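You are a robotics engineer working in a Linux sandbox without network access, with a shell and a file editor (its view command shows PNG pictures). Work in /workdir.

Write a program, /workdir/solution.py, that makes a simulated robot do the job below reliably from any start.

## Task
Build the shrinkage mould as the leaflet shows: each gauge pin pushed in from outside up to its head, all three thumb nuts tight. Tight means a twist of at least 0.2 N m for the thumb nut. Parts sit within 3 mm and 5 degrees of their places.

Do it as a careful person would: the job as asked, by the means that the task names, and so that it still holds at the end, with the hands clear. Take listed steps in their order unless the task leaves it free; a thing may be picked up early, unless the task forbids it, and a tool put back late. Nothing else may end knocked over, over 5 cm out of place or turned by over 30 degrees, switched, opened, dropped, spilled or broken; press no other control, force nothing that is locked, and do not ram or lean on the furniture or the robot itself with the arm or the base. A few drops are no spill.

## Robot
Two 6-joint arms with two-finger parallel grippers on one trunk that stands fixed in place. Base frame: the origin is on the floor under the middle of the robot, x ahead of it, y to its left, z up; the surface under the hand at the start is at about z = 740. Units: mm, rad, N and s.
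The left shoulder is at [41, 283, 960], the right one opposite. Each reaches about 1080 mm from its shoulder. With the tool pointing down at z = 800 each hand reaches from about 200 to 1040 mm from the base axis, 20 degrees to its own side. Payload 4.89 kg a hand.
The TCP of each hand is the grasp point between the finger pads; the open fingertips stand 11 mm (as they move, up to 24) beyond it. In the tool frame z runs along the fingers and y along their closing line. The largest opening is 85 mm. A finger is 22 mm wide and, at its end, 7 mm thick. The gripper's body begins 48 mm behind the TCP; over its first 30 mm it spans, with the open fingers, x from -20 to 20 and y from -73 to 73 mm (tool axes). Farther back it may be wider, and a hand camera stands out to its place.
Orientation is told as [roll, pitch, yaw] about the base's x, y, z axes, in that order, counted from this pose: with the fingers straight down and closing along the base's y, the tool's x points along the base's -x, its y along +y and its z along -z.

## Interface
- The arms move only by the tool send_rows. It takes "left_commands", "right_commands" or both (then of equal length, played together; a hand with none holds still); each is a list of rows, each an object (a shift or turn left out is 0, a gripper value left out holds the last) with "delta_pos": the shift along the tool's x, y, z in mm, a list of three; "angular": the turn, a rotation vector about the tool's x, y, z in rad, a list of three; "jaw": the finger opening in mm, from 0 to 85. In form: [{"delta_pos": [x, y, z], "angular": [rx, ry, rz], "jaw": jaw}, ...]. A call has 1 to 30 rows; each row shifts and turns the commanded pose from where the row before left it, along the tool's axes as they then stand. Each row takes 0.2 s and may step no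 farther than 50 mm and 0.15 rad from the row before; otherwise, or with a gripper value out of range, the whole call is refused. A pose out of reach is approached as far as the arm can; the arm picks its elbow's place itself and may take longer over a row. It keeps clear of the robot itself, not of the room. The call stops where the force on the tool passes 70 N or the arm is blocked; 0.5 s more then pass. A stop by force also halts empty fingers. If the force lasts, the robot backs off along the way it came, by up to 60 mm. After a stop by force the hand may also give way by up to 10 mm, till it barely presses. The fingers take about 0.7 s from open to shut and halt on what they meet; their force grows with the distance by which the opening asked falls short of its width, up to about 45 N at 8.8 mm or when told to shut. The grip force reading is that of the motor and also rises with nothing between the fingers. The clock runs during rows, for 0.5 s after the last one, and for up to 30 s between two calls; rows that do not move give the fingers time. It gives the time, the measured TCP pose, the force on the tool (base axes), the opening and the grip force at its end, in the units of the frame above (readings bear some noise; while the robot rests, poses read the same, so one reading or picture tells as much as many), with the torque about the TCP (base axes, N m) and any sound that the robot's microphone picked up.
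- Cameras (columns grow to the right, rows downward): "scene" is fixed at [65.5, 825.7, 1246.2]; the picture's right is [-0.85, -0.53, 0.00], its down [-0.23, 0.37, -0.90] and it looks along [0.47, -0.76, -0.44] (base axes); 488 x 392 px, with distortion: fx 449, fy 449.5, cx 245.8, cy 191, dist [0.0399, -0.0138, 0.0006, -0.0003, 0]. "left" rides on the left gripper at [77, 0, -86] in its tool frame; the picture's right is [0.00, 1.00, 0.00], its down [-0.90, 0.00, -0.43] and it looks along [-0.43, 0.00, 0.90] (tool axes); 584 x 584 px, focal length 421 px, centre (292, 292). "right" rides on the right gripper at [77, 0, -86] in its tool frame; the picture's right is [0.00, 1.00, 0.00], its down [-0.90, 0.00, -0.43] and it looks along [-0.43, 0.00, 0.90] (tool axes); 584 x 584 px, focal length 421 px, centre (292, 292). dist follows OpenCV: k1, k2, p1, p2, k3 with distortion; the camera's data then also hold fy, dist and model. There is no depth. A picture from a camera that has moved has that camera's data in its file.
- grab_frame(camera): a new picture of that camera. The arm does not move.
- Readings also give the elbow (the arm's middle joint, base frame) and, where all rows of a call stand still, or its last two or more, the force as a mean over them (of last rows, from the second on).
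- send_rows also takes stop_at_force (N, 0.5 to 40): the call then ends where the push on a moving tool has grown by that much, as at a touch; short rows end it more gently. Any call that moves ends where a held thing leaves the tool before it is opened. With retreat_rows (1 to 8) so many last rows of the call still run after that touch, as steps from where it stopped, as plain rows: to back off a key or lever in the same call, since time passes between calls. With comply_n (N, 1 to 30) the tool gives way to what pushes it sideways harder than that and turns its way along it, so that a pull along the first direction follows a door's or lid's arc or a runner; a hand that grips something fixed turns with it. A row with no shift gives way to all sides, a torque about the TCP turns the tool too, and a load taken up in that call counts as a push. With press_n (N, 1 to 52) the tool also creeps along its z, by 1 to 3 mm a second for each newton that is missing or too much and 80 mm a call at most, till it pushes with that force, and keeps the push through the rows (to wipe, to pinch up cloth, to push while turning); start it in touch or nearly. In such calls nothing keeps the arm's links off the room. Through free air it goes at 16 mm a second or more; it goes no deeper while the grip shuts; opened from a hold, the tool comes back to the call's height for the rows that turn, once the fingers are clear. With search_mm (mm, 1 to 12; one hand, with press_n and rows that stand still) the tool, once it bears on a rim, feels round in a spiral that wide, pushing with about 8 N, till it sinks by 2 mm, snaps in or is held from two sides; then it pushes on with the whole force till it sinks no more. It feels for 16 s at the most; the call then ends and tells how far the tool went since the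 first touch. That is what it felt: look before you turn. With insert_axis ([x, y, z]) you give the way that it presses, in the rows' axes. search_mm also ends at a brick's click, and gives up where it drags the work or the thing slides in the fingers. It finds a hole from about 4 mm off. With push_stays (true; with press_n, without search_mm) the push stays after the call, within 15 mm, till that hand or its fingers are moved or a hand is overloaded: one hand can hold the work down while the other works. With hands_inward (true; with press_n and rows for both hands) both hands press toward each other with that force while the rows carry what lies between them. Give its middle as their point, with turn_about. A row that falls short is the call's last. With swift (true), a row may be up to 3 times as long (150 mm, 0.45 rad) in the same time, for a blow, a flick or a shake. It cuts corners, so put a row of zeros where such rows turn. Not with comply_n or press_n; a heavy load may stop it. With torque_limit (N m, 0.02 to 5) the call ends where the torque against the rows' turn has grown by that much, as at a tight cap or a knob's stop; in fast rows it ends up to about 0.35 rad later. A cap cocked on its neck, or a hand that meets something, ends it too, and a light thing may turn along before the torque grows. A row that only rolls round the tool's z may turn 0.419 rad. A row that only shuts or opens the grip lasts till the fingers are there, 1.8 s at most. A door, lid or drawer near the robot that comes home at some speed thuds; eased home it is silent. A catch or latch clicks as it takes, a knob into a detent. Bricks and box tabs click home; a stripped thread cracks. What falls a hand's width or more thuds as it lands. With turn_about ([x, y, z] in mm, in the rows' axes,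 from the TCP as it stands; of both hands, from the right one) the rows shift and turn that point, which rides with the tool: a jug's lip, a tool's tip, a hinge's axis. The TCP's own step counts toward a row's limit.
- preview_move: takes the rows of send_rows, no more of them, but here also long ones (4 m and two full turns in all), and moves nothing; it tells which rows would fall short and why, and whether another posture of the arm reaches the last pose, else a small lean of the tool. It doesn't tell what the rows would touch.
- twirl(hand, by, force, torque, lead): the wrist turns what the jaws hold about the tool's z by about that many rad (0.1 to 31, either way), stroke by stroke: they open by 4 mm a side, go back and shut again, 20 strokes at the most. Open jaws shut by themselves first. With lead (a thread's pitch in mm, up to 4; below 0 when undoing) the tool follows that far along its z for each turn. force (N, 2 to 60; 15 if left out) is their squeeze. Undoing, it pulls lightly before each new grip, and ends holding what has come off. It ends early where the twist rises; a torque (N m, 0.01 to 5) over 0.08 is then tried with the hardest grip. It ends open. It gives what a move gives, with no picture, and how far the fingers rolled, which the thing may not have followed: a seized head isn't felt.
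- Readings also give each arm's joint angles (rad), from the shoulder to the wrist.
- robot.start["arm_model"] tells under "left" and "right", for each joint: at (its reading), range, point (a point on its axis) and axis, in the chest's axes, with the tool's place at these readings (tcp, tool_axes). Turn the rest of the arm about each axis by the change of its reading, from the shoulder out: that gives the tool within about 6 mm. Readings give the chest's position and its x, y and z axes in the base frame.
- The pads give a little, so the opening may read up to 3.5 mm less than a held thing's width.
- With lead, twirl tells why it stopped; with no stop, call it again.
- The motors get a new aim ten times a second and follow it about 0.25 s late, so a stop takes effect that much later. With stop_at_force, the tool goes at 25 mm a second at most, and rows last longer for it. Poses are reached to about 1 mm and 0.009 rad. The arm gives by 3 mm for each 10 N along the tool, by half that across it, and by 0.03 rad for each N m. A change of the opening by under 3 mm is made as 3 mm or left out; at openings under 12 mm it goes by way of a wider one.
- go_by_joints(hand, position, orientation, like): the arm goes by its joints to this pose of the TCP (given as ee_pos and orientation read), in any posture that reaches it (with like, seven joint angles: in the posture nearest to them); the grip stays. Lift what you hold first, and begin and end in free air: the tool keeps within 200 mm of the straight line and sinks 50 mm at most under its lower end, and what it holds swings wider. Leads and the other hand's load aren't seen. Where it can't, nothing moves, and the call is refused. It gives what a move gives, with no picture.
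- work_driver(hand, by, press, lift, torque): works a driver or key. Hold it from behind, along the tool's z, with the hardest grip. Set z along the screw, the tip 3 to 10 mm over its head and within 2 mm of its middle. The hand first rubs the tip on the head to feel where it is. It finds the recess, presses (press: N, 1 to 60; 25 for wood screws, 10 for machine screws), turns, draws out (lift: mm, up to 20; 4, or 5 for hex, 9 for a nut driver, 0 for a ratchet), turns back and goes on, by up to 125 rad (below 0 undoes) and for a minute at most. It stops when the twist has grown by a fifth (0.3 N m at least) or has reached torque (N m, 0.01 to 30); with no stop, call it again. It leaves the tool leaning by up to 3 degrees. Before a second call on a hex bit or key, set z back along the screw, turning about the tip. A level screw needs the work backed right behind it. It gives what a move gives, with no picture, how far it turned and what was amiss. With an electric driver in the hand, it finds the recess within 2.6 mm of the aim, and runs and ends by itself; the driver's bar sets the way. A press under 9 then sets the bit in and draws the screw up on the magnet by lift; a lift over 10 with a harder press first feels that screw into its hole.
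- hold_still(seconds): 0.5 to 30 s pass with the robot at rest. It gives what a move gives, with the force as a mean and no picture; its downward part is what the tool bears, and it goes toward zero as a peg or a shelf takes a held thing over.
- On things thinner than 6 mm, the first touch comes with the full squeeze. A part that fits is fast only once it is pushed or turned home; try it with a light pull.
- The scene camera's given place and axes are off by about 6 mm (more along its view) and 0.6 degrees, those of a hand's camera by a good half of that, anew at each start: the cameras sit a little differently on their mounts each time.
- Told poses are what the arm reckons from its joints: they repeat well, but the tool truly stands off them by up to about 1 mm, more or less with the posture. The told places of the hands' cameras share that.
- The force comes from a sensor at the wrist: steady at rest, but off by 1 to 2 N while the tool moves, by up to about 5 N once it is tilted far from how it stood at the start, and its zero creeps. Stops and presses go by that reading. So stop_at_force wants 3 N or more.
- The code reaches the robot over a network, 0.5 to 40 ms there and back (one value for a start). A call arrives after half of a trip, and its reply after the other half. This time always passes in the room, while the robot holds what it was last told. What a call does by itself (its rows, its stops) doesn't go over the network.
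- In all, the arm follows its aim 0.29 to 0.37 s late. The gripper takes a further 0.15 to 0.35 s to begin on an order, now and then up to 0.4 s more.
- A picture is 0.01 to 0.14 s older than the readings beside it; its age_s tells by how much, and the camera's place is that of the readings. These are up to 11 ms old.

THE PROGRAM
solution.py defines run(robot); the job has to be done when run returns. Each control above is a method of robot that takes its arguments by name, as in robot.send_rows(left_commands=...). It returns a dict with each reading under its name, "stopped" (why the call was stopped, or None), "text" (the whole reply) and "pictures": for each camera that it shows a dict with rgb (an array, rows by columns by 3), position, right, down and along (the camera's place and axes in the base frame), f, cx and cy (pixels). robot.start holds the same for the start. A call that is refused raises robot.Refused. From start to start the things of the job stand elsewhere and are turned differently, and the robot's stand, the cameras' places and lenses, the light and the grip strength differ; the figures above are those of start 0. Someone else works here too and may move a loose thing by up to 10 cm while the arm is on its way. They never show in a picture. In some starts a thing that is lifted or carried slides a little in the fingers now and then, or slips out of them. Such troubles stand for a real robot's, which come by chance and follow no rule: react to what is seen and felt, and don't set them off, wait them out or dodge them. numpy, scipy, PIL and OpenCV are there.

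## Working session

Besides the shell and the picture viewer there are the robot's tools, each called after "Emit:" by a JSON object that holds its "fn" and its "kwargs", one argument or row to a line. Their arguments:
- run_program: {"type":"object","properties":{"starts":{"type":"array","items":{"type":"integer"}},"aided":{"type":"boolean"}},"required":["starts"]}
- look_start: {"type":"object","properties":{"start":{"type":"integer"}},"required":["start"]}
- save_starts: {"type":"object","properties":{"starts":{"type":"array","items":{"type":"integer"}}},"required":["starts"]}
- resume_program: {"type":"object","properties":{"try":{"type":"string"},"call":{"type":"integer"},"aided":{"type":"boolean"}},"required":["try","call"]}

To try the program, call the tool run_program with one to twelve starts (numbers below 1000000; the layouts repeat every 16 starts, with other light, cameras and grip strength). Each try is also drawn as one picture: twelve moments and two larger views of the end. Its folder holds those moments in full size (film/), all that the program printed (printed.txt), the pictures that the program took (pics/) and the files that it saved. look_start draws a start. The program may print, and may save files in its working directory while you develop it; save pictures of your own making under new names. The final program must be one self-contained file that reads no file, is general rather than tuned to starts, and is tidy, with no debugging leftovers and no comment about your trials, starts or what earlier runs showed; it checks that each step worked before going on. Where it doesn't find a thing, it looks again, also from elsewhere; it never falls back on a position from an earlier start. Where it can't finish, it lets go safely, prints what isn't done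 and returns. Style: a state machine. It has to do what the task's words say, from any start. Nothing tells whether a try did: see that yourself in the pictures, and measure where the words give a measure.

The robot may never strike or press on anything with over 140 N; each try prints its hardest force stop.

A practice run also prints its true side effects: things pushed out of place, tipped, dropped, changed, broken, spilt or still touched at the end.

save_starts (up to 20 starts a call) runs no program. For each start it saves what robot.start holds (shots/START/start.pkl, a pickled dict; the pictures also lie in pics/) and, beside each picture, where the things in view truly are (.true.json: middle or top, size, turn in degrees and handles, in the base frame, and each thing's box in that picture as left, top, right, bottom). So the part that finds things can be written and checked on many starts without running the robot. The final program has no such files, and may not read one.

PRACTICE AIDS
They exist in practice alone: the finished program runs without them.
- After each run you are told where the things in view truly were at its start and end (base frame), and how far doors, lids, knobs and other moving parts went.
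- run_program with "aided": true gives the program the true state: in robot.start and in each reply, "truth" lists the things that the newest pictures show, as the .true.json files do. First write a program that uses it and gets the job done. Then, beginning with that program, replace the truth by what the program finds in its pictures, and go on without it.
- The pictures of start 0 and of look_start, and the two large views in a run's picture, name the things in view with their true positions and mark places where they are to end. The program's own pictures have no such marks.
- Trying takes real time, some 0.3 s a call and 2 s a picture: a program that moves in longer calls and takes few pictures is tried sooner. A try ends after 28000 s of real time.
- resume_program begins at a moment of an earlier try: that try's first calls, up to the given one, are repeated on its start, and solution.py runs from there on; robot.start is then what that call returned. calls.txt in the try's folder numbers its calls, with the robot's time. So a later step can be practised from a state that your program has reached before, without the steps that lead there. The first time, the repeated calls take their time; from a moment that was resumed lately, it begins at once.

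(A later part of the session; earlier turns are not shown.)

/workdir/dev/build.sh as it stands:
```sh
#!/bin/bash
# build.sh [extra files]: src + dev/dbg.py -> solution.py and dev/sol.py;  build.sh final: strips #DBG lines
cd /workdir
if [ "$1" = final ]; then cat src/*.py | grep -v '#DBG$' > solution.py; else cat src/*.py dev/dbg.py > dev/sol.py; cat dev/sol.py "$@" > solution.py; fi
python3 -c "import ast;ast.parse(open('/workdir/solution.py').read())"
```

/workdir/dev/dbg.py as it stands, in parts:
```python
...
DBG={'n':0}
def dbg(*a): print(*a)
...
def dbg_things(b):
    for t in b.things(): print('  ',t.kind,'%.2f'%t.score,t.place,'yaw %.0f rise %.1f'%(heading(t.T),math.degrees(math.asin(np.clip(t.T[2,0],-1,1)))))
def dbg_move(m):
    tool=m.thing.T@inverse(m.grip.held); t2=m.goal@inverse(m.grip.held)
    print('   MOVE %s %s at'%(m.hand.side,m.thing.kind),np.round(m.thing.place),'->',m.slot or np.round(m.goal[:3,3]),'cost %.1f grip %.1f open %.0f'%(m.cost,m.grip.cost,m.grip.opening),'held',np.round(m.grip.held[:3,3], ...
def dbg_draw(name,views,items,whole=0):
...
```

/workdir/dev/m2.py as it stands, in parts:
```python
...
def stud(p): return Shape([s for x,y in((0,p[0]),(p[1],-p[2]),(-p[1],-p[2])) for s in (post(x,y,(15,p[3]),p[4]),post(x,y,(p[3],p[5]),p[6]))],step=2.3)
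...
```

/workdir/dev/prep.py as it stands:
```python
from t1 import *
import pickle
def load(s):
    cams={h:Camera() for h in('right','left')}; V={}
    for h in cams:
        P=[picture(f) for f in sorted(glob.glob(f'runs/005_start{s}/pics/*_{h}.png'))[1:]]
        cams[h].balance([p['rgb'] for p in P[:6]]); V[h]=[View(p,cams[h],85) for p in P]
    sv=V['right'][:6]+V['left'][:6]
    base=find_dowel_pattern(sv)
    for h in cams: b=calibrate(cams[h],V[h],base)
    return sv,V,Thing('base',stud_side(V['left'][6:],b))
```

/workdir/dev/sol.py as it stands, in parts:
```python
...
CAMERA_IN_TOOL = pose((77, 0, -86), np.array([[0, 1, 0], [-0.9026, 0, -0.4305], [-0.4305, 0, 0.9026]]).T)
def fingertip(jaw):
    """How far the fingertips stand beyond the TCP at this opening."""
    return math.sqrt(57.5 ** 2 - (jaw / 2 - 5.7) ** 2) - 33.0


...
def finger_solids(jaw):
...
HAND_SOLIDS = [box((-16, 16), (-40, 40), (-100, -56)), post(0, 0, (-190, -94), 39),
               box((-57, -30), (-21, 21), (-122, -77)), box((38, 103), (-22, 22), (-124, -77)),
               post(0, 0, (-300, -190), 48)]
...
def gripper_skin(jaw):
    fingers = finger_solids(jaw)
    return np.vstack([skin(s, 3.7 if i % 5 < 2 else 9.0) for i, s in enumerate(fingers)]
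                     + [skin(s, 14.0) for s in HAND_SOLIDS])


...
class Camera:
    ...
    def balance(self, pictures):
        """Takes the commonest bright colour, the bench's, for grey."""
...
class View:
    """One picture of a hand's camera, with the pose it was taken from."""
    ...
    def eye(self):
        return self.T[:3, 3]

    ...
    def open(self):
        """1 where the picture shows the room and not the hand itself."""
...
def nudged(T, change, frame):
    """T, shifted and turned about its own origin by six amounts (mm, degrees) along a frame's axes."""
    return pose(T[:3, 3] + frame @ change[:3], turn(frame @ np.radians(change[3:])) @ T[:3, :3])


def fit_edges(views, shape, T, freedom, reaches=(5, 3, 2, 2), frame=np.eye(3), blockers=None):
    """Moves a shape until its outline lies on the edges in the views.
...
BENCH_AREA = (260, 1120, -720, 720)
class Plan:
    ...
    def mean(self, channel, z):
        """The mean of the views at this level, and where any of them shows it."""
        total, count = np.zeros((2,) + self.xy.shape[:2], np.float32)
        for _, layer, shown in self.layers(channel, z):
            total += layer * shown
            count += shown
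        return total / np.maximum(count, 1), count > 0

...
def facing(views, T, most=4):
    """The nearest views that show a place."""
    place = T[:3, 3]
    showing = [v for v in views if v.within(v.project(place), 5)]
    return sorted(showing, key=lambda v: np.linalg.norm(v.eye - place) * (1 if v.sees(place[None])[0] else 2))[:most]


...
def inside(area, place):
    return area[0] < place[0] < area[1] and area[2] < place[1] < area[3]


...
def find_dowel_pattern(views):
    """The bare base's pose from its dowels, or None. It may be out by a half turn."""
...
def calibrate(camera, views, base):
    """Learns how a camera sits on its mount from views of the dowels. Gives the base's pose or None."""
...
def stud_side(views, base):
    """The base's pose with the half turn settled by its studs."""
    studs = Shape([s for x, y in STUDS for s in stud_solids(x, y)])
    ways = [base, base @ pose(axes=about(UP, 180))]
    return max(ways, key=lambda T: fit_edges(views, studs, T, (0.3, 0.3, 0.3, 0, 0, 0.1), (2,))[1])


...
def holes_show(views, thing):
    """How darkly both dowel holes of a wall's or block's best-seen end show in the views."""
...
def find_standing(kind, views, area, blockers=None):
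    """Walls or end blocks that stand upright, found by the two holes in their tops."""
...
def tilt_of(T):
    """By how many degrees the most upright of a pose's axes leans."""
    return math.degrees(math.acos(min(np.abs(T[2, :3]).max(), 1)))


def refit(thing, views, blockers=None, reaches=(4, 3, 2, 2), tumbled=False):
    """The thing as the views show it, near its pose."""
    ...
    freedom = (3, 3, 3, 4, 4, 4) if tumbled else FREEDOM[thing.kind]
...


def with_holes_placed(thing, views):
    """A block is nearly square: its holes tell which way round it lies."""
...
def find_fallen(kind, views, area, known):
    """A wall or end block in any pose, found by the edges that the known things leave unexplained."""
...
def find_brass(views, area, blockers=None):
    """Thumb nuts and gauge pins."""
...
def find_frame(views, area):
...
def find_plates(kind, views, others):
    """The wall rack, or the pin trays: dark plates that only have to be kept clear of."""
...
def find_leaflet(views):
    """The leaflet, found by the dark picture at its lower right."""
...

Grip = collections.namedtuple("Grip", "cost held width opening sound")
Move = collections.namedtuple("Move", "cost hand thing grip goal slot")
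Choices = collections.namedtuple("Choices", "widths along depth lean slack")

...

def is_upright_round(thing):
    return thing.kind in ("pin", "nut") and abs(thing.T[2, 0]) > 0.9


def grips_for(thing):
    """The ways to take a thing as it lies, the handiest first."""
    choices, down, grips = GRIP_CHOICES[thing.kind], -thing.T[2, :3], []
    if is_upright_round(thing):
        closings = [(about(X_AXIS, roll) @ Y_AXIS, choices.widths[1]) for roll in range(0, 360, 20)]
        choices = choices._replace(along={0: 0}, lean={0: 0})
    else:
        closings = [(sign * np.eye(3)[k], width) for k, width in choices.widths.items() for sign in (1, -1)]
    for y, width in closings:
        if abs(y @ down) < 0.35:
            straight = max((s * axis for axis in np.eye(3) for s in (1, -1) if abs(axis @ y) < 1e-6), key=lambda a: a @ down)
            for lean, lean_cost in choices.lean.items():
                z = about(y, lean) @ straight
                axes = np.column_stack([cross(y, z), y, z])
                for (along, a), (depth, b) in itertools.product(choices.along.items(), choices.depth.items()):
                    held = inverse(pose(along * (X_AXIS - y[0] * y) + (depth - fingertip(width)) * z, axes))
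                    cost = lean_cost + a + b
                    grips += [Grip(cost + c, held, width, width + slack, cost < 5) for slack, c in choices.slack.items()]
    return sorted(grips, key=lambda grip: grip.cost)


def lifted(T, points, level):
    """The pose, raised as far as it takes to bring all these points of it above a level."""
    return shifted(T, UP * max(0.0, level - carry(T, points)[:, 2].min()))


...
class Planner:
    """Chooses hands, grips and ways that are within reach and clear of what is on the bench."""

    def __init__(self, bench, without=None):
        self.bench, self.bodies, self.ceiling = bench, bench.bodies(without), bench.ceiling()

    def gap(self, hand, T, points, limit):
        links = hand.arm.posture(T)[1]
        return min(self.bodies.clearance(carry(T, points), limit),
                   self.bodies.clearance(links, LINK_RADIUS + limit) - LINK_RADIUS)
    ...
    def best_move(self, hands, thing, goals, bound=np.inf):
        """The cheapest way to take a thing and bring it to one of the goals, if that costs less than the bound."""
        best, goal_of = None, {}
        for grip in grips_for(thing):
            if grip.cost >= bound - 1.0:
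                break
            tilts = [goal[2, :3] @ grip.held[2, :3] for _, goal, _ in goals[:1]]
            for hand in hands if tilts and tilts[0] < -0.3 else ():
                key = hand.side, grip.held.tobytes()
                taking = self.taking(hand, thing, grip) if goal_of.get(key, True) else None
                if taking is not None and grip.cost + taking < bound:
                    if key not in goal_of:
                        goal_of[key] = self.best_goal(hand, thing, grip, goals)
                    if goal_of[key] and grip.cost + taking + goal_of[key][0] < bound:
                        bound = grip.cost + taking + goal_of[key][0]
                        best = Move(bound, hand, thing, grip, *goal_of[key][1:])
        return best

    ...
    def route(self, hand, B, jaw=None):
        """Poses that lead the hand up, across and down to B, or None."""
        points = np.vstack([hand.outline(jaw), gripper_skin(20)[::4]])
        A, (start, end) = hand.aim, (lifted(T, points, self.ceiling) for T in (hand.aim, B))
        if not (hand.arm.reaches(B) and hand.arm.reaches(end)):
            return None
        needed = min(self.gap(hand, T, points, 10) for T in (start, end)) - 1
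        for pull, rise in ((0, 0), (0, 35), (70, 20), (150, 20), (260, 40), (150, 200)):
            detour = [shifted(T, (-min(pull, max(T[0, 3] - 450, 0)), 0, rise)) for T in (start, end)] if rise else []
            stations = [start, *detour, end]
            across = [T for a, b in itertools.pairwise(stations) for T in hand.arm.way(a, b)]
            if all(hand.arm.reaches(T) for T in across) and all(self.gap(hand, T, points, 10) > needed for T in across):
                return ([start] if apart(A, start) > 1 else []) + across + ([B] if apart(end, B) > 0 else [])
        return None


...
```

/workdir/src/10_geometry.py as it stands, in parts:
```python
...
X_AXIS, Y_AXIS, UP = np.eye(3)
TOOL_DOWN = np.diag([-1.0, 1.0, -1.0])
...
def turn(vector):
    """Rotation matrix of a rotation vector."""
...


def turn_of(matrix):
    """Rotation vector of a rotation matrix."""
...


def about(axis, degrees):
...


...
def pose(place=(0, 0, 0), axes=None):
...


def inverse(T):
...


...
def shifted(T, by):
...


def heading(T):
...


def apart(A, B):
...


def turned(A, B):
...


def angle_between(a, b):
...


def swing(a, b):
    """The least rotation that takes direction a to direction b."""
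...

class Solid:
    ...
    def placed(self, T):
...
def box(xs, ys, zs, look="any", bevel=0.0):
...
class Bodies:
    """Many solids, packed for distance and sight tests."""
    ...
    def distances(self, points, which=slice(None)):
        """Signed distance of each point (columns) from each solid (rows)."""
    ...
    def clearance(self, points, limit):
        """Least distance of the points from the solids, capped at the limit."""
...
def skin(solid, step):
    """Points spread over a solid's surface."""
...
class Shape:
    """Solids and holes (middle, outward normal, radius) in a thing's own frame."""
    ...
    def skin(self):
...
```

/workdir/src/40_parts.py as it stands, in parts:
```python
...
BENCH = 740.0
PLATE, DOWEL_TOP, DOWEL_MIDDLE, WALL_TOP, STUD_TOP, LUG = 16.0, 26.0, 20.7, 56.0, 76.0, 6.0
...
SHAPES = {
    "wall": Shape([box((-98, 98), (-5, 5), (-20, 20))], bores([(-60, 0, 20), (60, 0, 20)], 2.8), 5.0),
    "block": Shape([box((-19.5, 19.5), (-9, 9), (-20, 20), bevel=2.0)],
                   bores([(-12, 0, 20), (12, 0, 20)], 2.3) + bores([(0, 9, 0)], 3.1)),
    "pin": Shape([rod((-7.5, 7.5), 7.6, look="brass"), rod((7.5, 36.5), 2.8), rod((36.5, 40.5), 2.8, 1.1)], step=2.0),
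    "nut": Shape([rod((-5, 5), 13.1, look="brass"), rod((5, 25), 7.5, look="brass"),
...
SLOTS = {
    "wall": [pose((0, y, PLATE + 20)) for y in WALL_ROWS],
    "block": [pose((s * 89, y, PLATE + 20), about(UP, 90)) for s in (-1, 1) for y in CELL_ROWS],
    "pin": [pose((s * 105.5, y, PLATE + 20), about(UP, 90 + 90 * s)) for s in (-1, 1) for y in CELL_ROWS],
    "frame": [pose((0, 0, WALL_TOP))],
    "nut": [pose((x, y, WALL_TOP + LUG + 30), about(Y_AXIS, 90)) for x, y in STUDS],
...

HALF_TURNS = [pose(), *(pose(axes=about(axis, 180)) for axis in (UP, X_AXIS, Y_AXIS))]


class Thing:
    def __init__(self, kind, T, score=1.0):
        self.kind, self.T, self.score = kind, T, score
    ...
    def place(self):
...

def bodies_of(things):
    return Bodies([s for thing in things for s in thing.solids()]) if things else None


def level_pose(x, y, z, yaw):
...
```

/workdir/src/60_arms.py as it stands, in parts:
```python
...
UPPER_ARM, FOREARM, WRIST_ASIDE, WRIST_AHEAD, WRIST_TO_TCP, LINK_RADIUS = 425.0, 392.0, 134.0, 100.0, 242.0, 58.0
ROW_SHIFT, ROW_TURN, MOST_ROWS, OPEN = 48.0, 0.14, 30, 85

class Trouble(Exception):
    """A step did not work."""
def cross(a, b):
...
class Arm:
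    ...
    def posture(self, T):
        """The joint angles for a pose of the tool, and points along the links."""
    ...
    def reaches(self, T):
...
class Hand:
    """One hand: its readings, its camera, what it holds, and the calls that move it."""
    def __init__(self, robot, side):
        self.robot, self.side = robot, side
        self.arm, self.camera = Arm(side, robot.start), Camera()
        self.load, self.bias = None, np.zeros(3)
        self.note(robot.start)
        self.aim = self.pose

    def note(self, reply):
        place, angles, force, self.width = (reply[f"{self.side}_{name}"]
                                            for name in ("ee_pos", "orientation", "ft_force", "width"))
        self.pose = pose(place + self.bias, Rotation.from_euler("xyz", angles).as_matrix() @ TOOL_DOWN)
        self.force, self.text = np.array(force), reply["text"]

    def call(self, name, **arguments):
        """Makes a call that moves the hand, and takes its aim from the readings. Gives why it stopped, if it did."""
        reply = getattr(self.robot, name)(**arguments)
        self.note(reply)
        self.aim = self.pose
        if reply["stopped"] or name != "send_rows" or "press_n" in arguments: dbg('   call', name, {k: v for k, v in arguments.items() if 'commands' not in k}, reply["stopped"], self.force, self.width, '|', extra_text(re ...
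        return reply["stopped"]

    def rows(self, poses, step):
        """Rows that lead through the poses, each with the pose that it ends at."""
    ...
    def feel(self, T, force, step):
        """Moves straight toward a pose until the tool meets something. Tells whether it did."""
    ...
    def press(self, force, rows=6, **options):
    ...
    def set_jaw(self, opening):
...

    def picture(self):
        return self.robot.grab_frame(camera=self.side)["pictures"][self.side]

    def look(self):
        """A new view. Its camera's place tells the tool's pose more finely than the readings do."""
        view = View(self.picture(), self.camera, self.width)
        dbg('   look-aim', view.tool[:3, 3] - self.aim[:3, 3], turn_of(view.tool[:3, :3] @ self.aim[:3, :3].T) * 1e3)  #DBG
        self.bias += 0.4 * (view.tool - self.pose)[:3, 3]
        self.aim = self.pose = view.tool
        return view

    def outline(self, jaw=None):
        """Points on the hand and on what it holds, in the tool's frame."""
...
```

```bash
cd /workdir && cat src/80_job.py dev/dbg.py
```

```text
# --------------------------------------------------------------------------- the job

SURVEY_LEVEL = 1045.0
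SURVEY = ((470, 340, 10), (470, 110, 10), (640, 200, 8), (780, 25, 0), (830, 150, 0), (850, 330, 0), (850, 520, 0),
          (670, 540, 8), (450, 540, 10))
CALIBRATION = ((0, 25, 0), (70, 25, 0), (40, -10, 0), (0, 15, 25), (0, 15, -25), (-40, -10, 0), (-70, 25, 0),
               (0, -5, 0), (0, -25, 0), (60, -25, 0), (-60, -25, 0), (0, -15, 20), (0, -15, -20))
PARKING = (400, 660, 1060)


def tool_pose(place, yaw=0, pitch=0, roll=0):
    return pose(place, about(UP, yaw) @ about(Y_AXIS, pitch) @ about(X_AXIS, roll) @ TOOL_DOWN)


def aimed_at(place, distance, yaw, pitch, roll):
    """The tool's pose that has a place in the clear upper middle of its camera's picture."""
    T = tool_pose((0, 0, 0), yaw, pitch, roll)
    return shifted(T, place - carry(T @ CAMERA_IN_TOOL, (0, -0.13 * distance, distance)))


class Job:
    """The state machine. Each state is a method that does one step, checks it, and gives the next state."""

    def __init__(self, robot):
        self.hands = [Hand(robot, side) for side in ("left", "right")]
        self.bench, self.move, self.busy = Bench(), None, None

    def run(self):
        state = self.survey
        while state:
            dbg(f"[{state.__name__}]")  #DBG
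            try:
                state = state()
            except Trouble as trouble:
                print(f"{state.__name__}: {trouble}")
                state = None

    # ----- moving

    def travel(self, hand, T, jaw=None):
        """Takes a hand to a pose over the top of everything, with the other hand out of the way."""
        if self.busy not in (None, hand):
            self.travel(self.busy, tool_pose(PARKING * self.busy.arm.flip), OPEN)
        self.busy = hand
        poses = Planner(self.bench).route(hand, T, jaw)
        if poses is None:
            raise Trouble(f"the {hand.side} hand has no clear way")
        hand.move(poses, jaw=jaw)

    # ----- getting to know the bench

    def survey(self):
        pictures = {}
        self.hands[1].move(self.hands[1].arm.way(self.hands[1].aim, tool_pose(PARKING * self.hands[1].arm.flip)))
        for hand in self.hands:
            pictures[hand] = []
            for x, y, pitch in SURVEY:
                hand.move(hand.arm.way(hand.aim, tool_pose((x, y, SURVEY_LEVEL) * hand.arm.flip, 0, pitch)))
                pictures[hand].append(hand.picture())
            hand.camera.balance([picture["rgb"] for picture in pictures[hand]])
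        views = {hand: [View(picture, hand.camera, OPEN) for picture in pictures[hand]] for hand in self.hands}
        everything = sum(views.values(), [])
        base = find_dowel_pattern(everything)
        self.bench.fixtures = find_leaflet(everything)
        if base is None or not self.bench.fixtures:
            raise Trouble("the base or the leaflet is not to be seen")
        found = []
        for hand in self.hands:
            close = self.views_of_base(hand, base)
            found.append(calibrate(hand.camera, views[hand] + close, base))
            if found[-1] is None:
                raise Trouble(f"the {hand.side} camera could not be calibrated")
            found[-1] = stud_side(close, found[-1])
            dbg(hand.side, len(close), found[-1][:3, 3], heading(found[-1]), hand.camera.mount[:3, 3])  #DBG
        middle = np.r_[np.mean([T[:2, 3] for T in found], axis=0), BENCH]
        self.bench.base = pose(middle, found[0][:3, :3])
        for hand, T in zip(self.hands, found):
            hand.camera.offset = middle - T[:3, 3]
            hand.aim, hand.bias = shifted(hand.aim, hand.camera.offset), hand.bias + hand.camera.offset
        everything = [View(picture, hand.camera, OPEN) for hand in self.hands for picture in pictures[hand]]
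        self.bench.fixtures = find_leaflet(everything)
        self.bench.loose = find_parts(everything, BENCH_AREA, self.bench.things())
        for kind in ("rack", "tray"):
            large = [t for t in self.bench.things() if t.kind in ("base", "frame", "rack")]
            self.bench.fixtures += find_plates(kind, everything, large)
        self.bench.loose = [settled(part, self.bench.bodies(part)) for part in self.bench.loose]
        self.bench.mark_out()
        dbg_things(self.bench)  #DBG
        return self.choose

    def views_of_base(self, hand, base):
        views = []
        for angles in CALIBRATION:
            for distance in (260, 320, 380):
                T = aimed_at(base[:3, 3], distance, *angles)
                planner = Planner(self.bench)
                if len(views) < 6 and planner.gap(hand, T, hand.outline(), 25) >= 25 and planner.route(hand, T):
                    self.travel(hand, T)
                    views.append(hand.look())
                    break
        return views

    # ----- taking a part

    def choose(self):
        kind = self.bench.next_kind()
        if kind is None:
            return None
        self.move = plan_move(self.bench, self.hands, [t for t in self.bench.loose if t.kind == kind])
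        if self.move is None:
            raise Trouble(f"no {kind} can be taken")
        dbg_move(self.move)  #DBG
        return self.inspect

    def hover(self, hand, T):
        return lifted(T, np.vstack([hand.outline(), gripper_skin(20)]), self.bench.ceiling())

    def look_twice(self, hand, hover):
        """A view from beside a hovering pose, and one from that pose itself."""
        planner, views = Planner(self.bench), []
        beside = [shifted(hover, about(UP, heading(hover)) @ (x, y, 10)) for x in (-35, 20) for y in (-65, 65)]
        beside = sorted(beside[:2], key=lambda T: apart(T, hand.aim)) + beside[2:]
        for T in [next((T for T in beside if planner.gap(hand, T, hand.outline(OPEN), 9) >= 9 and planner.route(hand, T)),
                       shifted(hover, 25 * UP)), hover]:
            self.travel(hand, T, OPEN)
            views.append(hand.look())
        return views

    def inspect(self):
        """Looks closely at the chosen part, and plans the move anew from where it truly is."""
        _, hand, thing, grip, _, _ = self.move
        views = self.look_twice(hand, self.hover(hand, thing.T @ inverse(grip.held)))
        blockers = bodies_of(self.bench.things(thing))
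        seen = refit(thing, views, blockers, (7, 5, 3, 2, 2))
        dbg('   seen %.2f' % seen.score, seen.place - thing.place, 'yaw %.2f rise %.1f z %.1f' % (heading(seen.T) - heading(thing.T), math.degrees(math.asin(seen.T[2, 0])), seen.place[2] - BENCH)); dbg_draw('inspect', views, [seen])  #DBG
        if seen.score < 0.45:
            raise Trouble(f"the {thing.kind} is not where it was")
        seen = settled(seen, self.bench.bodies(thing))
        thing.T, thing.score = seen.T, seen.score
        self.move = plan_move(self.bench, [hand], [thing]) if self.move.slot else plan_move(self.bench, self.hands, [thing])
        if self.move is None:
            raise Trouble(f"the {thing.kind} can't be taken")
        dbg_move(self.move)  #DBG
        return self.pick if self.move.hand is hand else self.inspect

    def pick(self):
        _, hand, thing, grip, _, _ = self.move
        tool = thing.T @ inverse(grip.held)
        hover = self.hover(hand, tool)
        self.travel(hand, hover, grip.opening)
        hand.move([shifted(tool, 45 * UP)])
        hand.feel(shifted(tool, 5 * UP), 6, 5) or hand.feel(tool, 5, 2.5)
        if apart(hand.aim, tool) > 2:
            hand.move([hover])
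            raise Trouble(f"the fingers met something on their way to the {thing.kind}")
        tool = hand.aim
        hand.set_jaw(0)
        dbg('   width', hand.width, hand.force, hand.pose[:3, 3] - tool[:3, 3])  #DBG
        if not -4 < hand.width - grip.width < 2.5:
            hand.set_jaw(grip.opening)
            hand.move([hover])
            raise Trouble(f"the fingers did not shut on the {thing.kind}")
        self.bench.loose.remove(thing)
        hand.load = Thing(thing.kind, inverse(tool) @ thing.T)
        hand.move([shifted(hand.aim, 3 * UP), shifted(hand.aim, 10 * UP), self.hover(hand, hand.aim)], 15)
        return self.carry

    # ----- bringing it to its place

    def carry(self):
        _, hand, thing, grip, goal, slot = self.move
        self.travel(hand, self.hover(hand, (entry_of(thing.kind, goal) if slot else goal) @ inverse(hand.load.T)))
        view = hand.look()
        held = hand.load.T
        T, score = fit_edges([view], thing.shape, view.tool @ held, (1, 0.3, 0.5, 0.3, 1, 0.3), (4, 3, 2, 2), view.tool[:3, :3])
        change = inverse(view.tool) @ T
        dbg('   in hand %.2f' % score, change[:3, 3] - held[:3, 3], np.degrees(turn_of(change[:3, :3] @ held[:3, :3].T)), hand.width, hand.force)  #DBG
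        if not slot:
            dbg_draw('carry', [view], [Thing(thing.kind, T)], 1)  #DBG
            return self.put_down
        blockers = bodies_of([Thing(thing.kind, T)] + self.bench.loose)
        base, score = fit_edges([view], self.bench.mould_shape(), self.bench.base, (1, 1, 0.1, 0, 0, 0.3), (4, 3, 2), blockers=blockers)
        dbg('   mould %.2f' % score, base[:3, 3] - self.bench.base[:3, 3], '%.2f' % (heading(base) - heading(self.bench.base)))  #DBG
        self.move = self.move._replace(goal=base @ inverse(self.bench.base) @ goal)
        self.bench.base = base
        dbg_draw('carry', [view], [Thing(thing.kind, T), self.bench], 1)  #DBG
        return {"pin": self.push_in, "nut": self.screw_on}.get(thing.kind, self.seat)

    def short_of_goal(self):
        """How far the held part is from its goal, along the goal's axes."""
        return (inverse(self.move.goal) @ self.move.hand.pose @ self.move.hand.load.T)[:3, 3]

    def lower(self, tool, free, force):
        """Brings the tool down to a pose, feeling its way over the last part."""
        hand = self.move.hand
        hand.move([self.hover(hand, tool), shifted(tool, free * UP)], 25)
        return hand.feel(shifted(tool, -2.5 * UP), force, 2)

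    def let_go(self):
        hand = self.move.hand
        hand.set_jaw(self.move.grip.width + RELEASE_SLACK)
        thing, hand.load = hand.load, None
        thing.T = hand.pose @ thing.T
        hand.move([shifted(hand.aim, 8 * UP), self.hover(hand, hand.aim)], 25)
        return thing

    def put_down(self):
        _, hand, thing, _, goal, _ = self.move
        self.lower(goal @ inverse(hand.load.T), 10, 4)
        dbg('   down', self.short_of_goal(), hand.force)  #DBG
        self.let_go()
        self.bench.loose.append(Thing(thing.kind, goal))
        return self.choose

    def seat(self):
        _, hand, thing, _, goal, _ = self.move
        self.lower(goal @ inverse(hand.load.T), {"wall": 14, "block": 44, "frame": 24}[thing.kind], 12)
        dbg('   down', self.short_of_goal(), hand.force)  #DBG
        if self.short_of_goal()[2] > 1.8:
            hand.press(15, search_mm=3)
            dbg('   searched', self.short_of_goal(), hand.force)  #DBG
        if self.short_of_goal()[2] > 1.8:
            raise Trouble(f"the {thing.kind} does not go down")
        self.let_go()
        return self.check

    def push_in(self):
        _, hand, thing, _, goal, _ = self.move
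        entry = entry_of("pin", goal) @ inverse(hand.load.T)
        hand.move([self.hover(hand, entry), shifted(entry, 25 * UP)], 25)
        if hand.feel(entry, 6, 5):
            raise Trouble("something is in the way of the pin")
        dbg_draw('entry', [hand.look()], [Thing("pin", hand.aim @ hand.load.T), self.bench], 1)  #DBG
        hand.feel(goal @ pose((3, 0, 0)) @ inverse(hand.load.T), 15, 2)
        dbg('   in', self.short_of_goal(), hand.force)  #DBG
        if self.short_of_goal()[0] < -1.5:
            hand.press(20, search_mm=4, insert_axis=hand.load.T[:3, 0].tolist())
            dbg('   searched', self.short_of_goal(), hand.force)  #DBG
        if self.short_of_goal()[0] < -1.5:
            raise Trouble("the pin does not go in")
        self.let_go()
        return self.check

    def screw_on(self):
        _, hand, thing, _, goal, _ = self.move
        self.lower(goal @ inverse(hand.load.T), 20, 4)
        dbg('   down', self.short_of_goal(), hand.force)  #DBG
        for _ in range(4):
            stopped = hand.call("twirl", hand=hand.side, by=31, torque=0.4, lead=1.25)
            dbg('   twirled', self.short_of_goal(), hand.force)  #DBG
            if stopped:
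                break
        self.let_go()
        return self.check

    def check(self):
        _, hand, thing, _, goal, slot = self.move
        view = hand.look()
        seen = refit(Thing(thing.kind, goal), [view], bodies_of(self.bench.things()))
        dbg('   check %.2f' % seen.score, (inverse(goal) @ seen.T)[:3, 3], '%.1f' % turned(goal, seen.T)); dbg_draw('check', [view], [seen], 1)  #DBG
        self.bench.fitted[slot] = inverse(self.bench.base) @ goal
        return self.choose


def run(robot):
    DBG['robot'] = robot  #DBG
    Job(robot).run()


import time
np.set_printoptions(precision=2,suppress=True,linewidth=200)
DBG={'n':0}
def dbg(*a): print(*a)
def extra_text(t): return ' / '.join(l for l in t.split('\n') if not l.startswith(('left_','right_','chest','clock')))[:400]
def dbg_things(b):
    for t in b.things(): print('  ',t.kind,'%.2f'%t.score,t.place,'yaw %.0f rise %.1f'%(heading(t.T),math.degrees(math.asin(np.clip(t.T[2,0],-1,1)))))
def dbg_move(m):
    tool=m.thing.T@inverse(m.grip.held); t2=m.goal@inverse(m.grip.held)
    print('   MOVE %s %s at'%(m.hand.side,m.thing.kind),np.round(m.thing.place),'->',m.slot or np.round(m.goal[:3,3]),'cost %.1f grip %.1f open %.0f'%(m.cost,m.grip.cost,m.grip.opening),'held',np.round(m.grip.held[:3,3],1),'lean %.0f/%.0f'%(angle_between(tool[:3,2],-UP),angle_between(t2[:3,2],-UP)),'cpu %.0f'%time.process_time())
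def dbg_draw(name,views,items,whole=0):
    ims=[]; DBG['n']+=1
    for v in views:
        if whole: sc=1.5; M=np.array([[sc,0,.25],[0,sc,.25]]); size=876
        else:
            t=items[0]; uv=v.project(t.place); r=np.linalg.norm(t.shape.skin,axis=1).max()*1.1+12
            size=600; sc=size/(2*r*v.f/np.linalg.norm(t.place-v.eye)); M=np.array([[sc,0,size/2-uv[0]*sc],[0,sc,size/2-uv[1]*sc]])
        im=cv2.warpAffine(v.rgb[:,:,::-1].copy(),M,(size,size),flags=cv2.INTER_CUBIC)
        for k,t in enumerate(items):
            shape,T=(t.mould_shape(),t.base) if isinstance(t,Bench) else (t.shape,t.T)
            p=carry(T,shape.outline(carry(inverse(T),v.eye))[0]); p=p[~v.fingers.hide(v.eye,p,0.3,0.995)]
            for u in v.project(p)*sc+M[:,2]:
                if abs(u).max()<1e4: cv2.circle(im,(int(u[0]*16),int(u[1]*16)),15,(0,0,255) if k==0 else (0,255,0),-1,cv2.LINE_AA,4)
        ims.append(im)
    f='d%03d_%s.jpg'%(DBG['n'],name); cv2.imwrite(f,np.hstack(ims),[1,88]); print('   ->',f)
```

```bash
cd /workdir && ls runs | tail -5 && grep -h "in hand\|width" runs/007_start3/printed.txt | head -20 && cat dev/runpics.py dev/t5.py dev/t4.py && cat dev/util.py | head -60
```

```text
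006_start12
006_start14
006_start4
007_start1
007_start3
   width 10.0 [0.3 0.6 2. ] [0.28 0.74 0.45]
   in hand 0.63 [-0.04  0.21  0.29] [ 0.07  0.65 -0.01] 10.0 [-0.4  0.3 -6.1]
   width 10.0 [1.1 0.9 0.5] [-0.22  0.19  0.11]
   in hand 0.68 [-0.15  0.3   0.16] [0.1  0.22 0.  ] 10.0 [ 0.4  0.6 -5.7]
   width 10.0 [0.5 0.8 0.4] [ 0.18 -0.16 -0.09]
   in hand 0.42 [-0.23 -0.1   0.05] [-0.04  0.3  -0.05] 10.0 [-0.4  0.9 -5.9]
from t1 import *
import pickle,os
def rebuild(run):
    """calibrated survey views + bench of a run (first 9+9 survey pictures, then calibration pictures)"""
    cams={h:Camera() for h in('left','right')}; V={}; P={}
    for h in cams:
        P[h]=[picture(f) for f in sorted(glob.glob(f'{run}/pics/*_{h}.png'))[1:16]]
        cams[h].balance([p['rgb'] for p in P[h][:9]]); V[h]=[View(p,cams[h],85) for p in P[h]]
    base=find_dowel_pattern(V['left'][:9]+V['right'][:9]); F={h:stud_side(V[h][9:],calibrate(cams[h],V[h],base)) for h in cams}
    mid=np.r_[np.mean([T[:2,3] for T in F.values()],0),BENCH]
    for h in cams: cams[h].offset=mid-F[h][:3,3]
    sv=[View(p,cams[h],85) for h in cams for p in P[h][:9]]
    return cams,sv,pose(mid,F['left'][:3,:3])
from runpics import *
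cams,sv,base=rebuild('runs/006_start12')
b=Bench(); b.base=base; b.fixtures=find_leaflet(sv); b.loose=find_parts(sv,BENCH_AREA,b.things())
for kind in("rack","tray"): b.fixtures+=find_plates(kind,sv,[t for t in b.things() if t.kind in("base","frame","rack")])
t=time.time(); r=find_fallen('wall',sv,BENCH_AREA,b.things()); print(time.time()-t,[(x.place,heading(x.T)) for x in r])
blk=[x for x in b.loose if x.kind=='block'][3]; print(blk.place)
t=time.time(); r=find_fallen('block',sv,BENCH_AREA,b.things(blk)+r); print(time.time()-t,[(x.place,heading(x.T)) for x in r])
ims=[]
for v in (sv[15],sv[16],sv[11]):
    e=StrayEdges(v,b.things(),BENCH_AREA); im=v.rgb[:,:,::-1].copy(); im[np.int32(e.uv[:,1]),np.int32(e.uv[:,0])]=(0,0,255); ims.append(im)
tile(ims,3,'view/a.png')
# offline planner test on run pictures
from prep import *
st=pickle.load(open('shots/0/start.pkl','rb'))
class R: start=st
hands=[Hand(R,h) for h in('left','right')]
s=int(sys.argv[1]); sv,V,base=load(s); b=Bench(); b.base=shifted(base.T,UP*(BENCH-base.place[2])); b.fixtures=find_leaflet(sv); b.loose=find_parts(sv,BENCH_AREA,b.things())
for kind in("rack","tray"): b.fixtures+=find_plates(kind,sv,[t for t in b.things() if t.kind in("base","frame","rack")])
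b.mark_out()
for i in range(30):
    k=b.next_kind()
    if not k: break
    m=plan_move(b,hands,[t for t in b.loose if t.kind==k])
    if not m: print('none',k); break
    dbg_move(m); b.loose.remove(m.thing); m.hand.aim=m.goal@inverse(m.grip.held)
    if m.slot: b.fitted[m.slot]=inverse(b.base)@m.goal
    else: b.loose.append(Thing(k,m.goal))
import sys,glob,json,time; sys.path.insert(0,'/workdir/dev')
from sol import *
np.set_printoptions(precision=2,suppress=True,linewidth=200)
def picture(f):
    c=json.load(open(f[:-4]+'.json')); c['rgb']=cv2.imread(f)[:,:,::-1].copy(); return c
def draw(view,items,im=None,sc=1):
    if im is None: im=cv2.resize(view.rgb[:,:,::-1],None,fx=sc,fy=sc,interpolation=cv2.INTER_CUBIC)
    for shape,T,*c in items:
        p,t,i,l=shape.outline(carry(inverse(T),view.eye))
        for u in (view.project(carry(T,p))+.5)*sc-.5:
            if abs(u).max()<1e4: cv2.circle(im,(int(u[0]*16),int(u[1]*16)),12,c[0] if c else (0,0,255),-1,cv2.LINE_AA,4)
    return im
def crop(view,items,T,r,size=400):
    uv=view.project(T[:3,3]); rad=r*view.f/np.linalg.norm(T[:3,3]-view.eye); sc=size/(2*rad)
    M=np.array([[sc,0,size/2-uv[0]*sc],[0,sc,size/2-uv[1]*sc]])
    im=cv2.warpAffine(view.rgb[:,:,::-1].copy(),M,(size,size),flags=cv2.INTER_CUBIC)
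    for shape,TT,*c in items:
        p,t,i,l=shape.outline(carry(inverse(TT),view.eye))
        for u in view.project(carry(TT,p))*sc+M[:,2]:
            if abs(u).max()<1e4: cv2.circle(im,(int(u[0]*16),int(u[1]*16)),14,c[0] if c else (0,0,255),-1,cv2.LINE_AA,4)
    return im
def tile(ims,cols,out):
    ims=list(ims)
    while len(ims)%cols: ims.append(np.zeros_like(ims[0]))
    cv2.imwrite(out,np.vstack([np.hstack(ims[i:i+cols]) for i in range(0,len(ims),cols)]))
def ortho(view,T,xs,ys,s,grid=10):
    u,v=np.meshgrid(np.arange(xs[0],xs[1],1/s),np.arange(ys[1],ys[0],-1/s))
    o=sample(view.rgb[:,:,::-1].astype('f'),view.project(carry(T,np.stack([u,v,0*u],-1)))).astype('uint8')
    g=o.copy()
    for k in range(-(-xs[0]//grid)*grid,xs[1],grid): cv2.line(g,(int((k-xs[0])*s),0),(int((k-xs[0])*s),9999),(0,0,255) if k%(5*grid)==0 else (0,200,200),1)
    for k in range(-(-ys[0]//grid)*grid,ys[1],grid): cv2.line(g,(0,int((ys[1]-k)*s)),(9999,int((ys[1]-k)*s)),(0,0,255) if k%(5*grid)==0 else (0,200,200),1)
    return cv2.addWeighted(o,.6,g,.4,0)
def measure(views,make,params,T,free,iters=(6,4,3,2,2,1.5)):
    """fits shape parameters and pose"""
    params=np.array(params,float); free=np.array(free,float)
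    for reach in iters:
        sh=make(params); obs=[]
        for v in views:
            f=seek_edges(v,sh,T,reach,None)
            if f is not None: obs.append((v,)+f)
        def pts(sh2,sh):  # map outline points with the nearest solid/hole
            return
        J=[];r=[];w=[]
        for v,p,n,o,s in obs:
            e=carry(inverse(T),v.eye); uv=v.project(carry(T,p)); cols=[]
            for k in range(6): cols.append(((v.project(carry(nudged(T,0.01*np.eye(6)[k],np.eye(3)),p))-uv)*n).sum(1)*100*free[k])
            p0=sh.outline(e)[0]; idx=np.linalg.norm(p[:,None]-p0[None],axis=2).argmin(1)
            for k in range(len(params)):
                q=params.copy(); q[k]+=1e-4; p1=make(q).outline(e)[0]
                cols.append(((v.project(carry(T,p1[idx]))-uv)*n).sum(1)*1e4*3 if len(p1)==len(p0) else 0*o)
            J.append(np.stack(cols,1)); r.append(o); w.append(s)
        J=np.vstack(J); r=np.concatenate(r); w=np.concatenate(w); st=np.zeros(J.shape[1])
        for scale in (reach,reach/2,reach/3,reach/4):
            tr=w/(1+((r-J@st)/scale)**2)**2; st=np.linalg.solve(J.T@(J*tr[:,None])+np.eye(len(st)),J.T@(tr*r))
        T=nudged(T,st[:6]*free,np.eye(3)); params+=st[6:]*3
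    return params,T,(w*np.exp(-.5*(r-J@st)**2)).mean()
```

```bash
cd /workdir && cp -r src src_bak1 && cat > src/55_bench.py <<'EOF'


# --------------------------------------------------------------------------- what is on the bench

BENCH_SOLID = box((100, 1400), (-1000, 1000), (BENCH - 60, BENCH))
LEAST_SCORE = {"wall": 0.48, "block": 0.48, "pin": 0.35, "nut": 0.42, "frame": 0.35}
HOME_MM, HOME_DEGREES = 2.0, 3.5


def seen_again(thing, views, blockers, reaches=(5, 3, 2, 2)):
    """The thing as these views show it, or None if it isn't about where it was."""
    seen = with_holes_placed(refit(thing, views, blockers, reaches), views)
    standing = seen.kind in BOXES and abs(seen.T[2, 2]) > 0.9
    if seen.score < LEAST_SCORE[seen.kind] or (standing and holes_show(views, seen) < 0.08): dbg('   not seen again', seen.kind, seen.place, '%.2f' % seen.score, standing and holes_show(views, seen))  #DBG
    if seen.score < LEAST_SCORE[seen.kind] or (standing and holes_show(views, seen) < 0.08):
        return None
    return seen


def seen_in_hand(load, view):
    """The held part, in the tool's frame, as a view shows it. It may have slid or turned since it was taken."""
    def fit(x, z, pitch):
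        start = view.tool @ nudged(load.T, np.array([x, 0, z, 0, pitch, 0]), np.eye(3))
        T, score = fit_edges([view], load.shape, start, (1, 0.3, 1, 0.3, 1.5, 0.3), (4, 3, 2, 2), view.tool[:3, :3])
        return Thing(load.kind, inverse(view.tool) @ T, score)

    def merit(seen):
        return seen.score - 0.004 * (apart(seen.T, load.T) + turned(seen.T, load.T) / 2)

    down = -view.tool[2, [0, 2]]
    best = max((fit(*(slide * down), 0) for slide in (0, 2, 4, 6.5, 9, 12)), key=merit)
    if best.score < 0.5:
        starts = itertools.product(range(-9, 10, 3), range(-3, 13, 3), (-16, -8, 0, 8, 16))
        best = max([best] + [fit(*start) for start in starts], key=merit)
    dbg('   in hand %.2f' % best.score, (best.T - load.T)[:3, 3], np.degrees(turn_of(best.T[:3, :3] @ load.T[:3, :3].T)))  #DBG
    moved = apart(best.T, load.T) > 1.2 or turned(best.T, load.T) > 2.5
    return best if moved else Thing(load.kind, load.T, best.score)


def levelled(T):
    """The pose, turned by the least that makes its most upright axis quite upright."""
    index = np.abs(T[2, :3]).argmax()
    return pose(T[:3, 3], swing(T[:3, index], UP * np.sign(T[2, index])) @ T[:3, :3])


def settled(thing, under):
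    """The thing, made level where it surely is so, and lifted where it dips into the bench."""
    T = thing.T
    if thing.kind == "pin" and abs(T[2, 0]) < 0.16:
        for level in BENCH + np.array([7.5, 15.5, PLATE + 7.5]):
            flat = level_pose(*thing.place[:2], level, heading(T))
            if abs(level - thing.place[2]) < 2.5 and -0.9 < under.clearance(carry(flat, thing.shape.skin), 2) < 1:
                return Thing("pin", flat, thing.score)
    if is_upright_round(thing) and tilt_of(T) < 9 or thing.kind == "block" and tilt_of(T) < 2.5:
        T = levelled(T)
    dip = BENCH - carry(T, thing.shape.skin)[:, 2].min()
    return Thing(thing.kind, shifted(T, UP * max(dip - 0.5, 0)), thing.score)


def sits_in(T, kind, slot_pose):
    """Whether a part in this pose is right in a slot."""
    if kind in ROUND:
        askew = angle_between(T[:3, 0], slot_pose[:3, 0])
    else:
        askew = min(turned(T @ half, slot_pose) for half in (HALF_TURNS if kind in BOXES else [pose()]))
    return apart(T, slot_pose) < HOME_MM and askew < HOME_DEGREES


class Bench:
    """The base with the parts fitted to it, the loose parts, and the things that only stand in the way."""

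    def __init__(self):
        self.base, self.fitted, self.loose, self.fixtures, self.spots = None, {}, [], [], None

    def mould(self):
        return [Thing("base", self.base)] + [Thing(kind, self.base @ T) for (kind, _), T in self.fitted.items()]

    def things(self, without=None):
        mould = self.mould() if self.base is not None else []
        return mould + [thing for thing in self.loose if thing is not without] + self.fixtures

    def bodies(self, without=None):
        return Bodies([BENCH_SOLID] + [s for thing in self.things(without) for s in thing.solids()])

    def ceiling(self):
        """The level above which only the leaflet is in the way."""
        tops = [carry(t.T, t.shape.skin)[:, 2].max() for t in self.things() if t.kind != "leaflet"]
        return max(tops + [BENCH + STUD_TOP]) + 14

    def mould_shape(self):
        solids, holes = list(SHAPES["base"].solids), []
        for (kind, _), T in self.fitted.items():
            solids += [s.placed(T) for s in SHAPES[kind].solids]
            holes += [(carry(T, middle), T[:3, :3] @ normal, radius) for middle, normal, radius in SHAPES[kind].holes]
        return Shape(solids, holes, 5.0)

    def free_slots(self, kind):
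        return [(kind, index) for index in range(len(SLOTS[kind])) if (kind, index) not in self.fitted]

    def next_kind(self):
        return next((kind for kind in SLOTS if self.free_slots(kind)), None)

    def slot_pose(self, slot):
        return self.base @ SLOTS[slot[0]][slot[1]]

    def fit(self, slot):
        self.fitted[slot] = SLOTS[slot[0]][slot[1]]

    def loose_of(self, kind):
        return [thing for thing in self.loose if thing.kind == kind]

    def missing_kinds(self):
        return [kind for kind in SLOTS if len(self.loose_of(kind)) < len(self.free_slots(kind))]

    def lies_on_base(self, thing):
        return bool((np.abs(carry(inverse(self.base) @ thing.T, thing.shape.skin)[:, :2]) < (125, 130)).all(1).any())

    def started_slot(self, thing):
        """The slot that a pin already sticks in, or that a nut already sits on."""
        for slot in self.free_slots(thing.kind) if thing.kind in ROUND else ():
            T = inverse(self.slot_pose(slot)) @ thing.T
            if -ENTRY[thing.kind] < T[0, 3] < 4 and np.hypot(*T[1:3, 3]) < 3 and T[0, 0] > 0.985:
                return slot
        return None

    def find_fixtures(self, views):
        """Finds the rack and the trays, and notes spots that surely are on the bench as they lie between things."""
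        for kind in ("rack", "tray"):
            self.fixtures += find_plates(kind, views, [t for t in self.things() if t.kind in ("base", "frame", "rack")])
        self.loose = [settled(part, self.bodies(part)) for part in self.loose]
        corners = np.vstack([carry(t.T, t.shape.skin[::5])[:, :2] for t in self.things()])
        hull = cv2.convexHull(corners.astype(np.float32))
        grid = itertools.product(range(*BENCH_AREA[:2], 25), range(*BENCH_AREA[2:], 25))
        self.spots = np.array([(x, y, BENCH) for x, y in grid if cv2.pointPolygonTest(hull, (x, y), True) > 30])

    def admit(self, parts, area):
        """Takes in newly found parts, unless they would fill the room of known things."""
        for part in sorted(parts, key=lambda thing: -thing.score):
            points = carry(part.T, part.shape.skin)
            middle = points.mean(0) if part.kind == "frame" else part.place
            if not inside(area, part.place) or self.bodies().clearance(middle[None], 9) < 2:
                continue
            slot = next((s for s in self.free_slots(part.kind) if sits_in(part.T, part.kind, self.slot_pose(s))), None)
            dbg('   found', part.kind, '%.2f' % part.score, part.place, part.T[2, :3], 'yaw %.0f' % heading(part.T), slot)  #DBG
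            if slot and part.kind != "nut":
                self.fit(slot)
            elif not self.loose or bodies_of(self.loose).clearance(points, 9) > -3.5:
                self.loose.append(settled(part, self.bodies()))

    def find_upright_parts(self, views, area):
        """Looks for the missing parts as they commonly stand or lie."""
        kinds, blockers = self.missing_kinds(), bodies_of(self.things())
        if "frame" in kinds:
            self.admit(find_frame(views, area), area)
        if set(ROUND) & set(kinds):
            self.admit([part for part in find_brass(views, area, blockers) if part.kind in kinds], area)
        for kind in BOXES:
            if kind in kinds:
                self.admit(find_standing(kind, views, area, blockers), area)

    def find_fallen_parts(self, views, area):
        for kind in BOXES:
            if kind in self.missing_kinds():
                self.admit(find_fallen(kind, views, area, self.things()), area)

    def place_base(self, views, others=(), freedom=(1, 1, 0.1, 0, 0, 0.3)):
        """Corrects the base's pose by these views. Tells whether they bear it out."""
        blockers = bodies_of(self.loose + list(others))
        base, score = fit_edges(views, self.mould_shape(), self.base, freedom, (4, 3, 2), blockers=blockers)
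        dbg('   mould %.2f' % score, base[:3, 3] - self.base[:3, 3], '%.2f' % (heading(base) - heading(self.base)))  #DBG
        if score > 0.35:
            self.base = base
        return score > 0.35

    def take_stock(self, views, area):
        """Brings what is known of an area up to date with these views of it."""
        for thing in [t for t in self.loose if inside(area, t.place)]:
            near = facing(views, thing.T)
            if len(near) > 1:
                seen = seen_again(thing, near, bodies_of(self.things(thing)))
                if seen is None or apart(seen.T, thing.T) > 2 or turned(seen.T, thing.T) > 5:
                    self.loose.remove(thing)
                    self.admit([seen] if seen else [], area)
        self.find_upright_parts(views, area)
        self.find_fallen_parts(views, area)
EOF
python3 - <<'EOF'
import re
p='/workdir/src/40_parts.py'; s=open(p).read()
s=s.replace('''}


HALF_TURNS = [pose(), *(pose(axes=about(axis, 180)) for axis in (UP, X_AXIS, Y_AXIS))]
''','''}
BOXES, ROUND = ("wall", "block"), ("pin", "nut")
HALF_TURNS = [pose(), *(pose(axes=about(axis, 180)) for axis in (UP, X_AXIS, Y_AXIS))]
ENTRY = {"wall": 10.0, "block": 40.0, "pin": 33.0, "frame": 20.0, "nut": 16.0}
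''')
s=s.replace('''def bodies_of(things):''','''def is_upright_round(thing):
    return thing.kind in ROUND and abs(thing.T[2, 0]) > 0.9


def bodies_of(things):''')
open(p,'w').write(s)
EOF
cat > src/70_planning.py <<'EOF'


# --------------------------------------------------------------------------- planning grips and ways

Grip = collections.namedtuple("Grip", "cost held width opening sound")
Goal = collections.namedtuple("Goal", "cost T slot in_air", defaults=(None, False))
Move = collections.namedtuple("Move", "cost hand thing grip goal")
Choices = collections.namedtuple("Choices", "along depth lean slack")

# For each kind, each choice with its cost: where along the part the pads take it, how far past that place
# the fingertips reach, how far the tool leans, and how much wider than the part the fingers open first.
GRIP_CHOICES = {
    "wall": Choices({0: 0, 12: 1.5, -12: 1.5, 24: 4, -24: 4, 40: 9, -40: 9}, {7: 0, 2.5: 0.5, -4: 1.5, -14: 6},
                    {0: 0, 15: 3, -15: 3, 30: 6, -30: 6}, {16: 0, 9: 0.7, 5: 2}),
    "block": Choices({0: 0, 6: 2, -6: 2}, {6: 0, 0: 0.5, -3: 1.5, -10: 3},
                     {0: 0, 15: 3, -15: 3, 30: 5, -30: 5, 45: 5.5, -45: 5.5}, {16: 0, 9: 0.7, 5: 2}),
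    "pin": Choices({-6.5: 0, -5: 0.5, -9: 1.5, 0: 2, 6: 3, -13: 5}, {5.2: 0, 3.5: 2, 2: 5},
                   {0: 0, 15: 3, -15: 3, 35: 4, -35: 4}, {14: 0, 8: 0.7, 4.5: 2}),
    "nut": Choices({0: 0, -3: 1, 3: 1, -7: 3}, {6: 0, 4.5: 0.3, 2.5: 2},
                   {0: 0, 30: 1, -30: 1, 38: 1, -38: 1, 45: 1, -45: 1, 20: 2, -20: 2}, {16: 0, 9: 0.7, 5: 2}),
    "frame": Choices({0: 0, 15: 2, -15: 2}, {-7: 0}, {0: 0, 15: 3, -15: 3, 30: 6, -30: 6}, {16: 0, 9: 1}),
}
RESTS = {"wall": pose((0, 0, 20)), "block": pose((0, 0, 20)), "pin": pose((-10, 0, 7.5)), "frame": pose(),
         "nut": pose((0, 0, 30), about(Y_AXIS, 90))}
RELEASE_SLACK, LEAST_GAP, AMPLE_GAP, SHARED_GRIP = 8.0, 0.8, 4.0, 24.0


def tool_pose(place, yaw=0, pitch=0, roll=0):
    return pose(place, about(UP, yaw) @ about(Y_AXIS, pitch) @ about(X_AXIS, roll) @ TOOL_DOWN)


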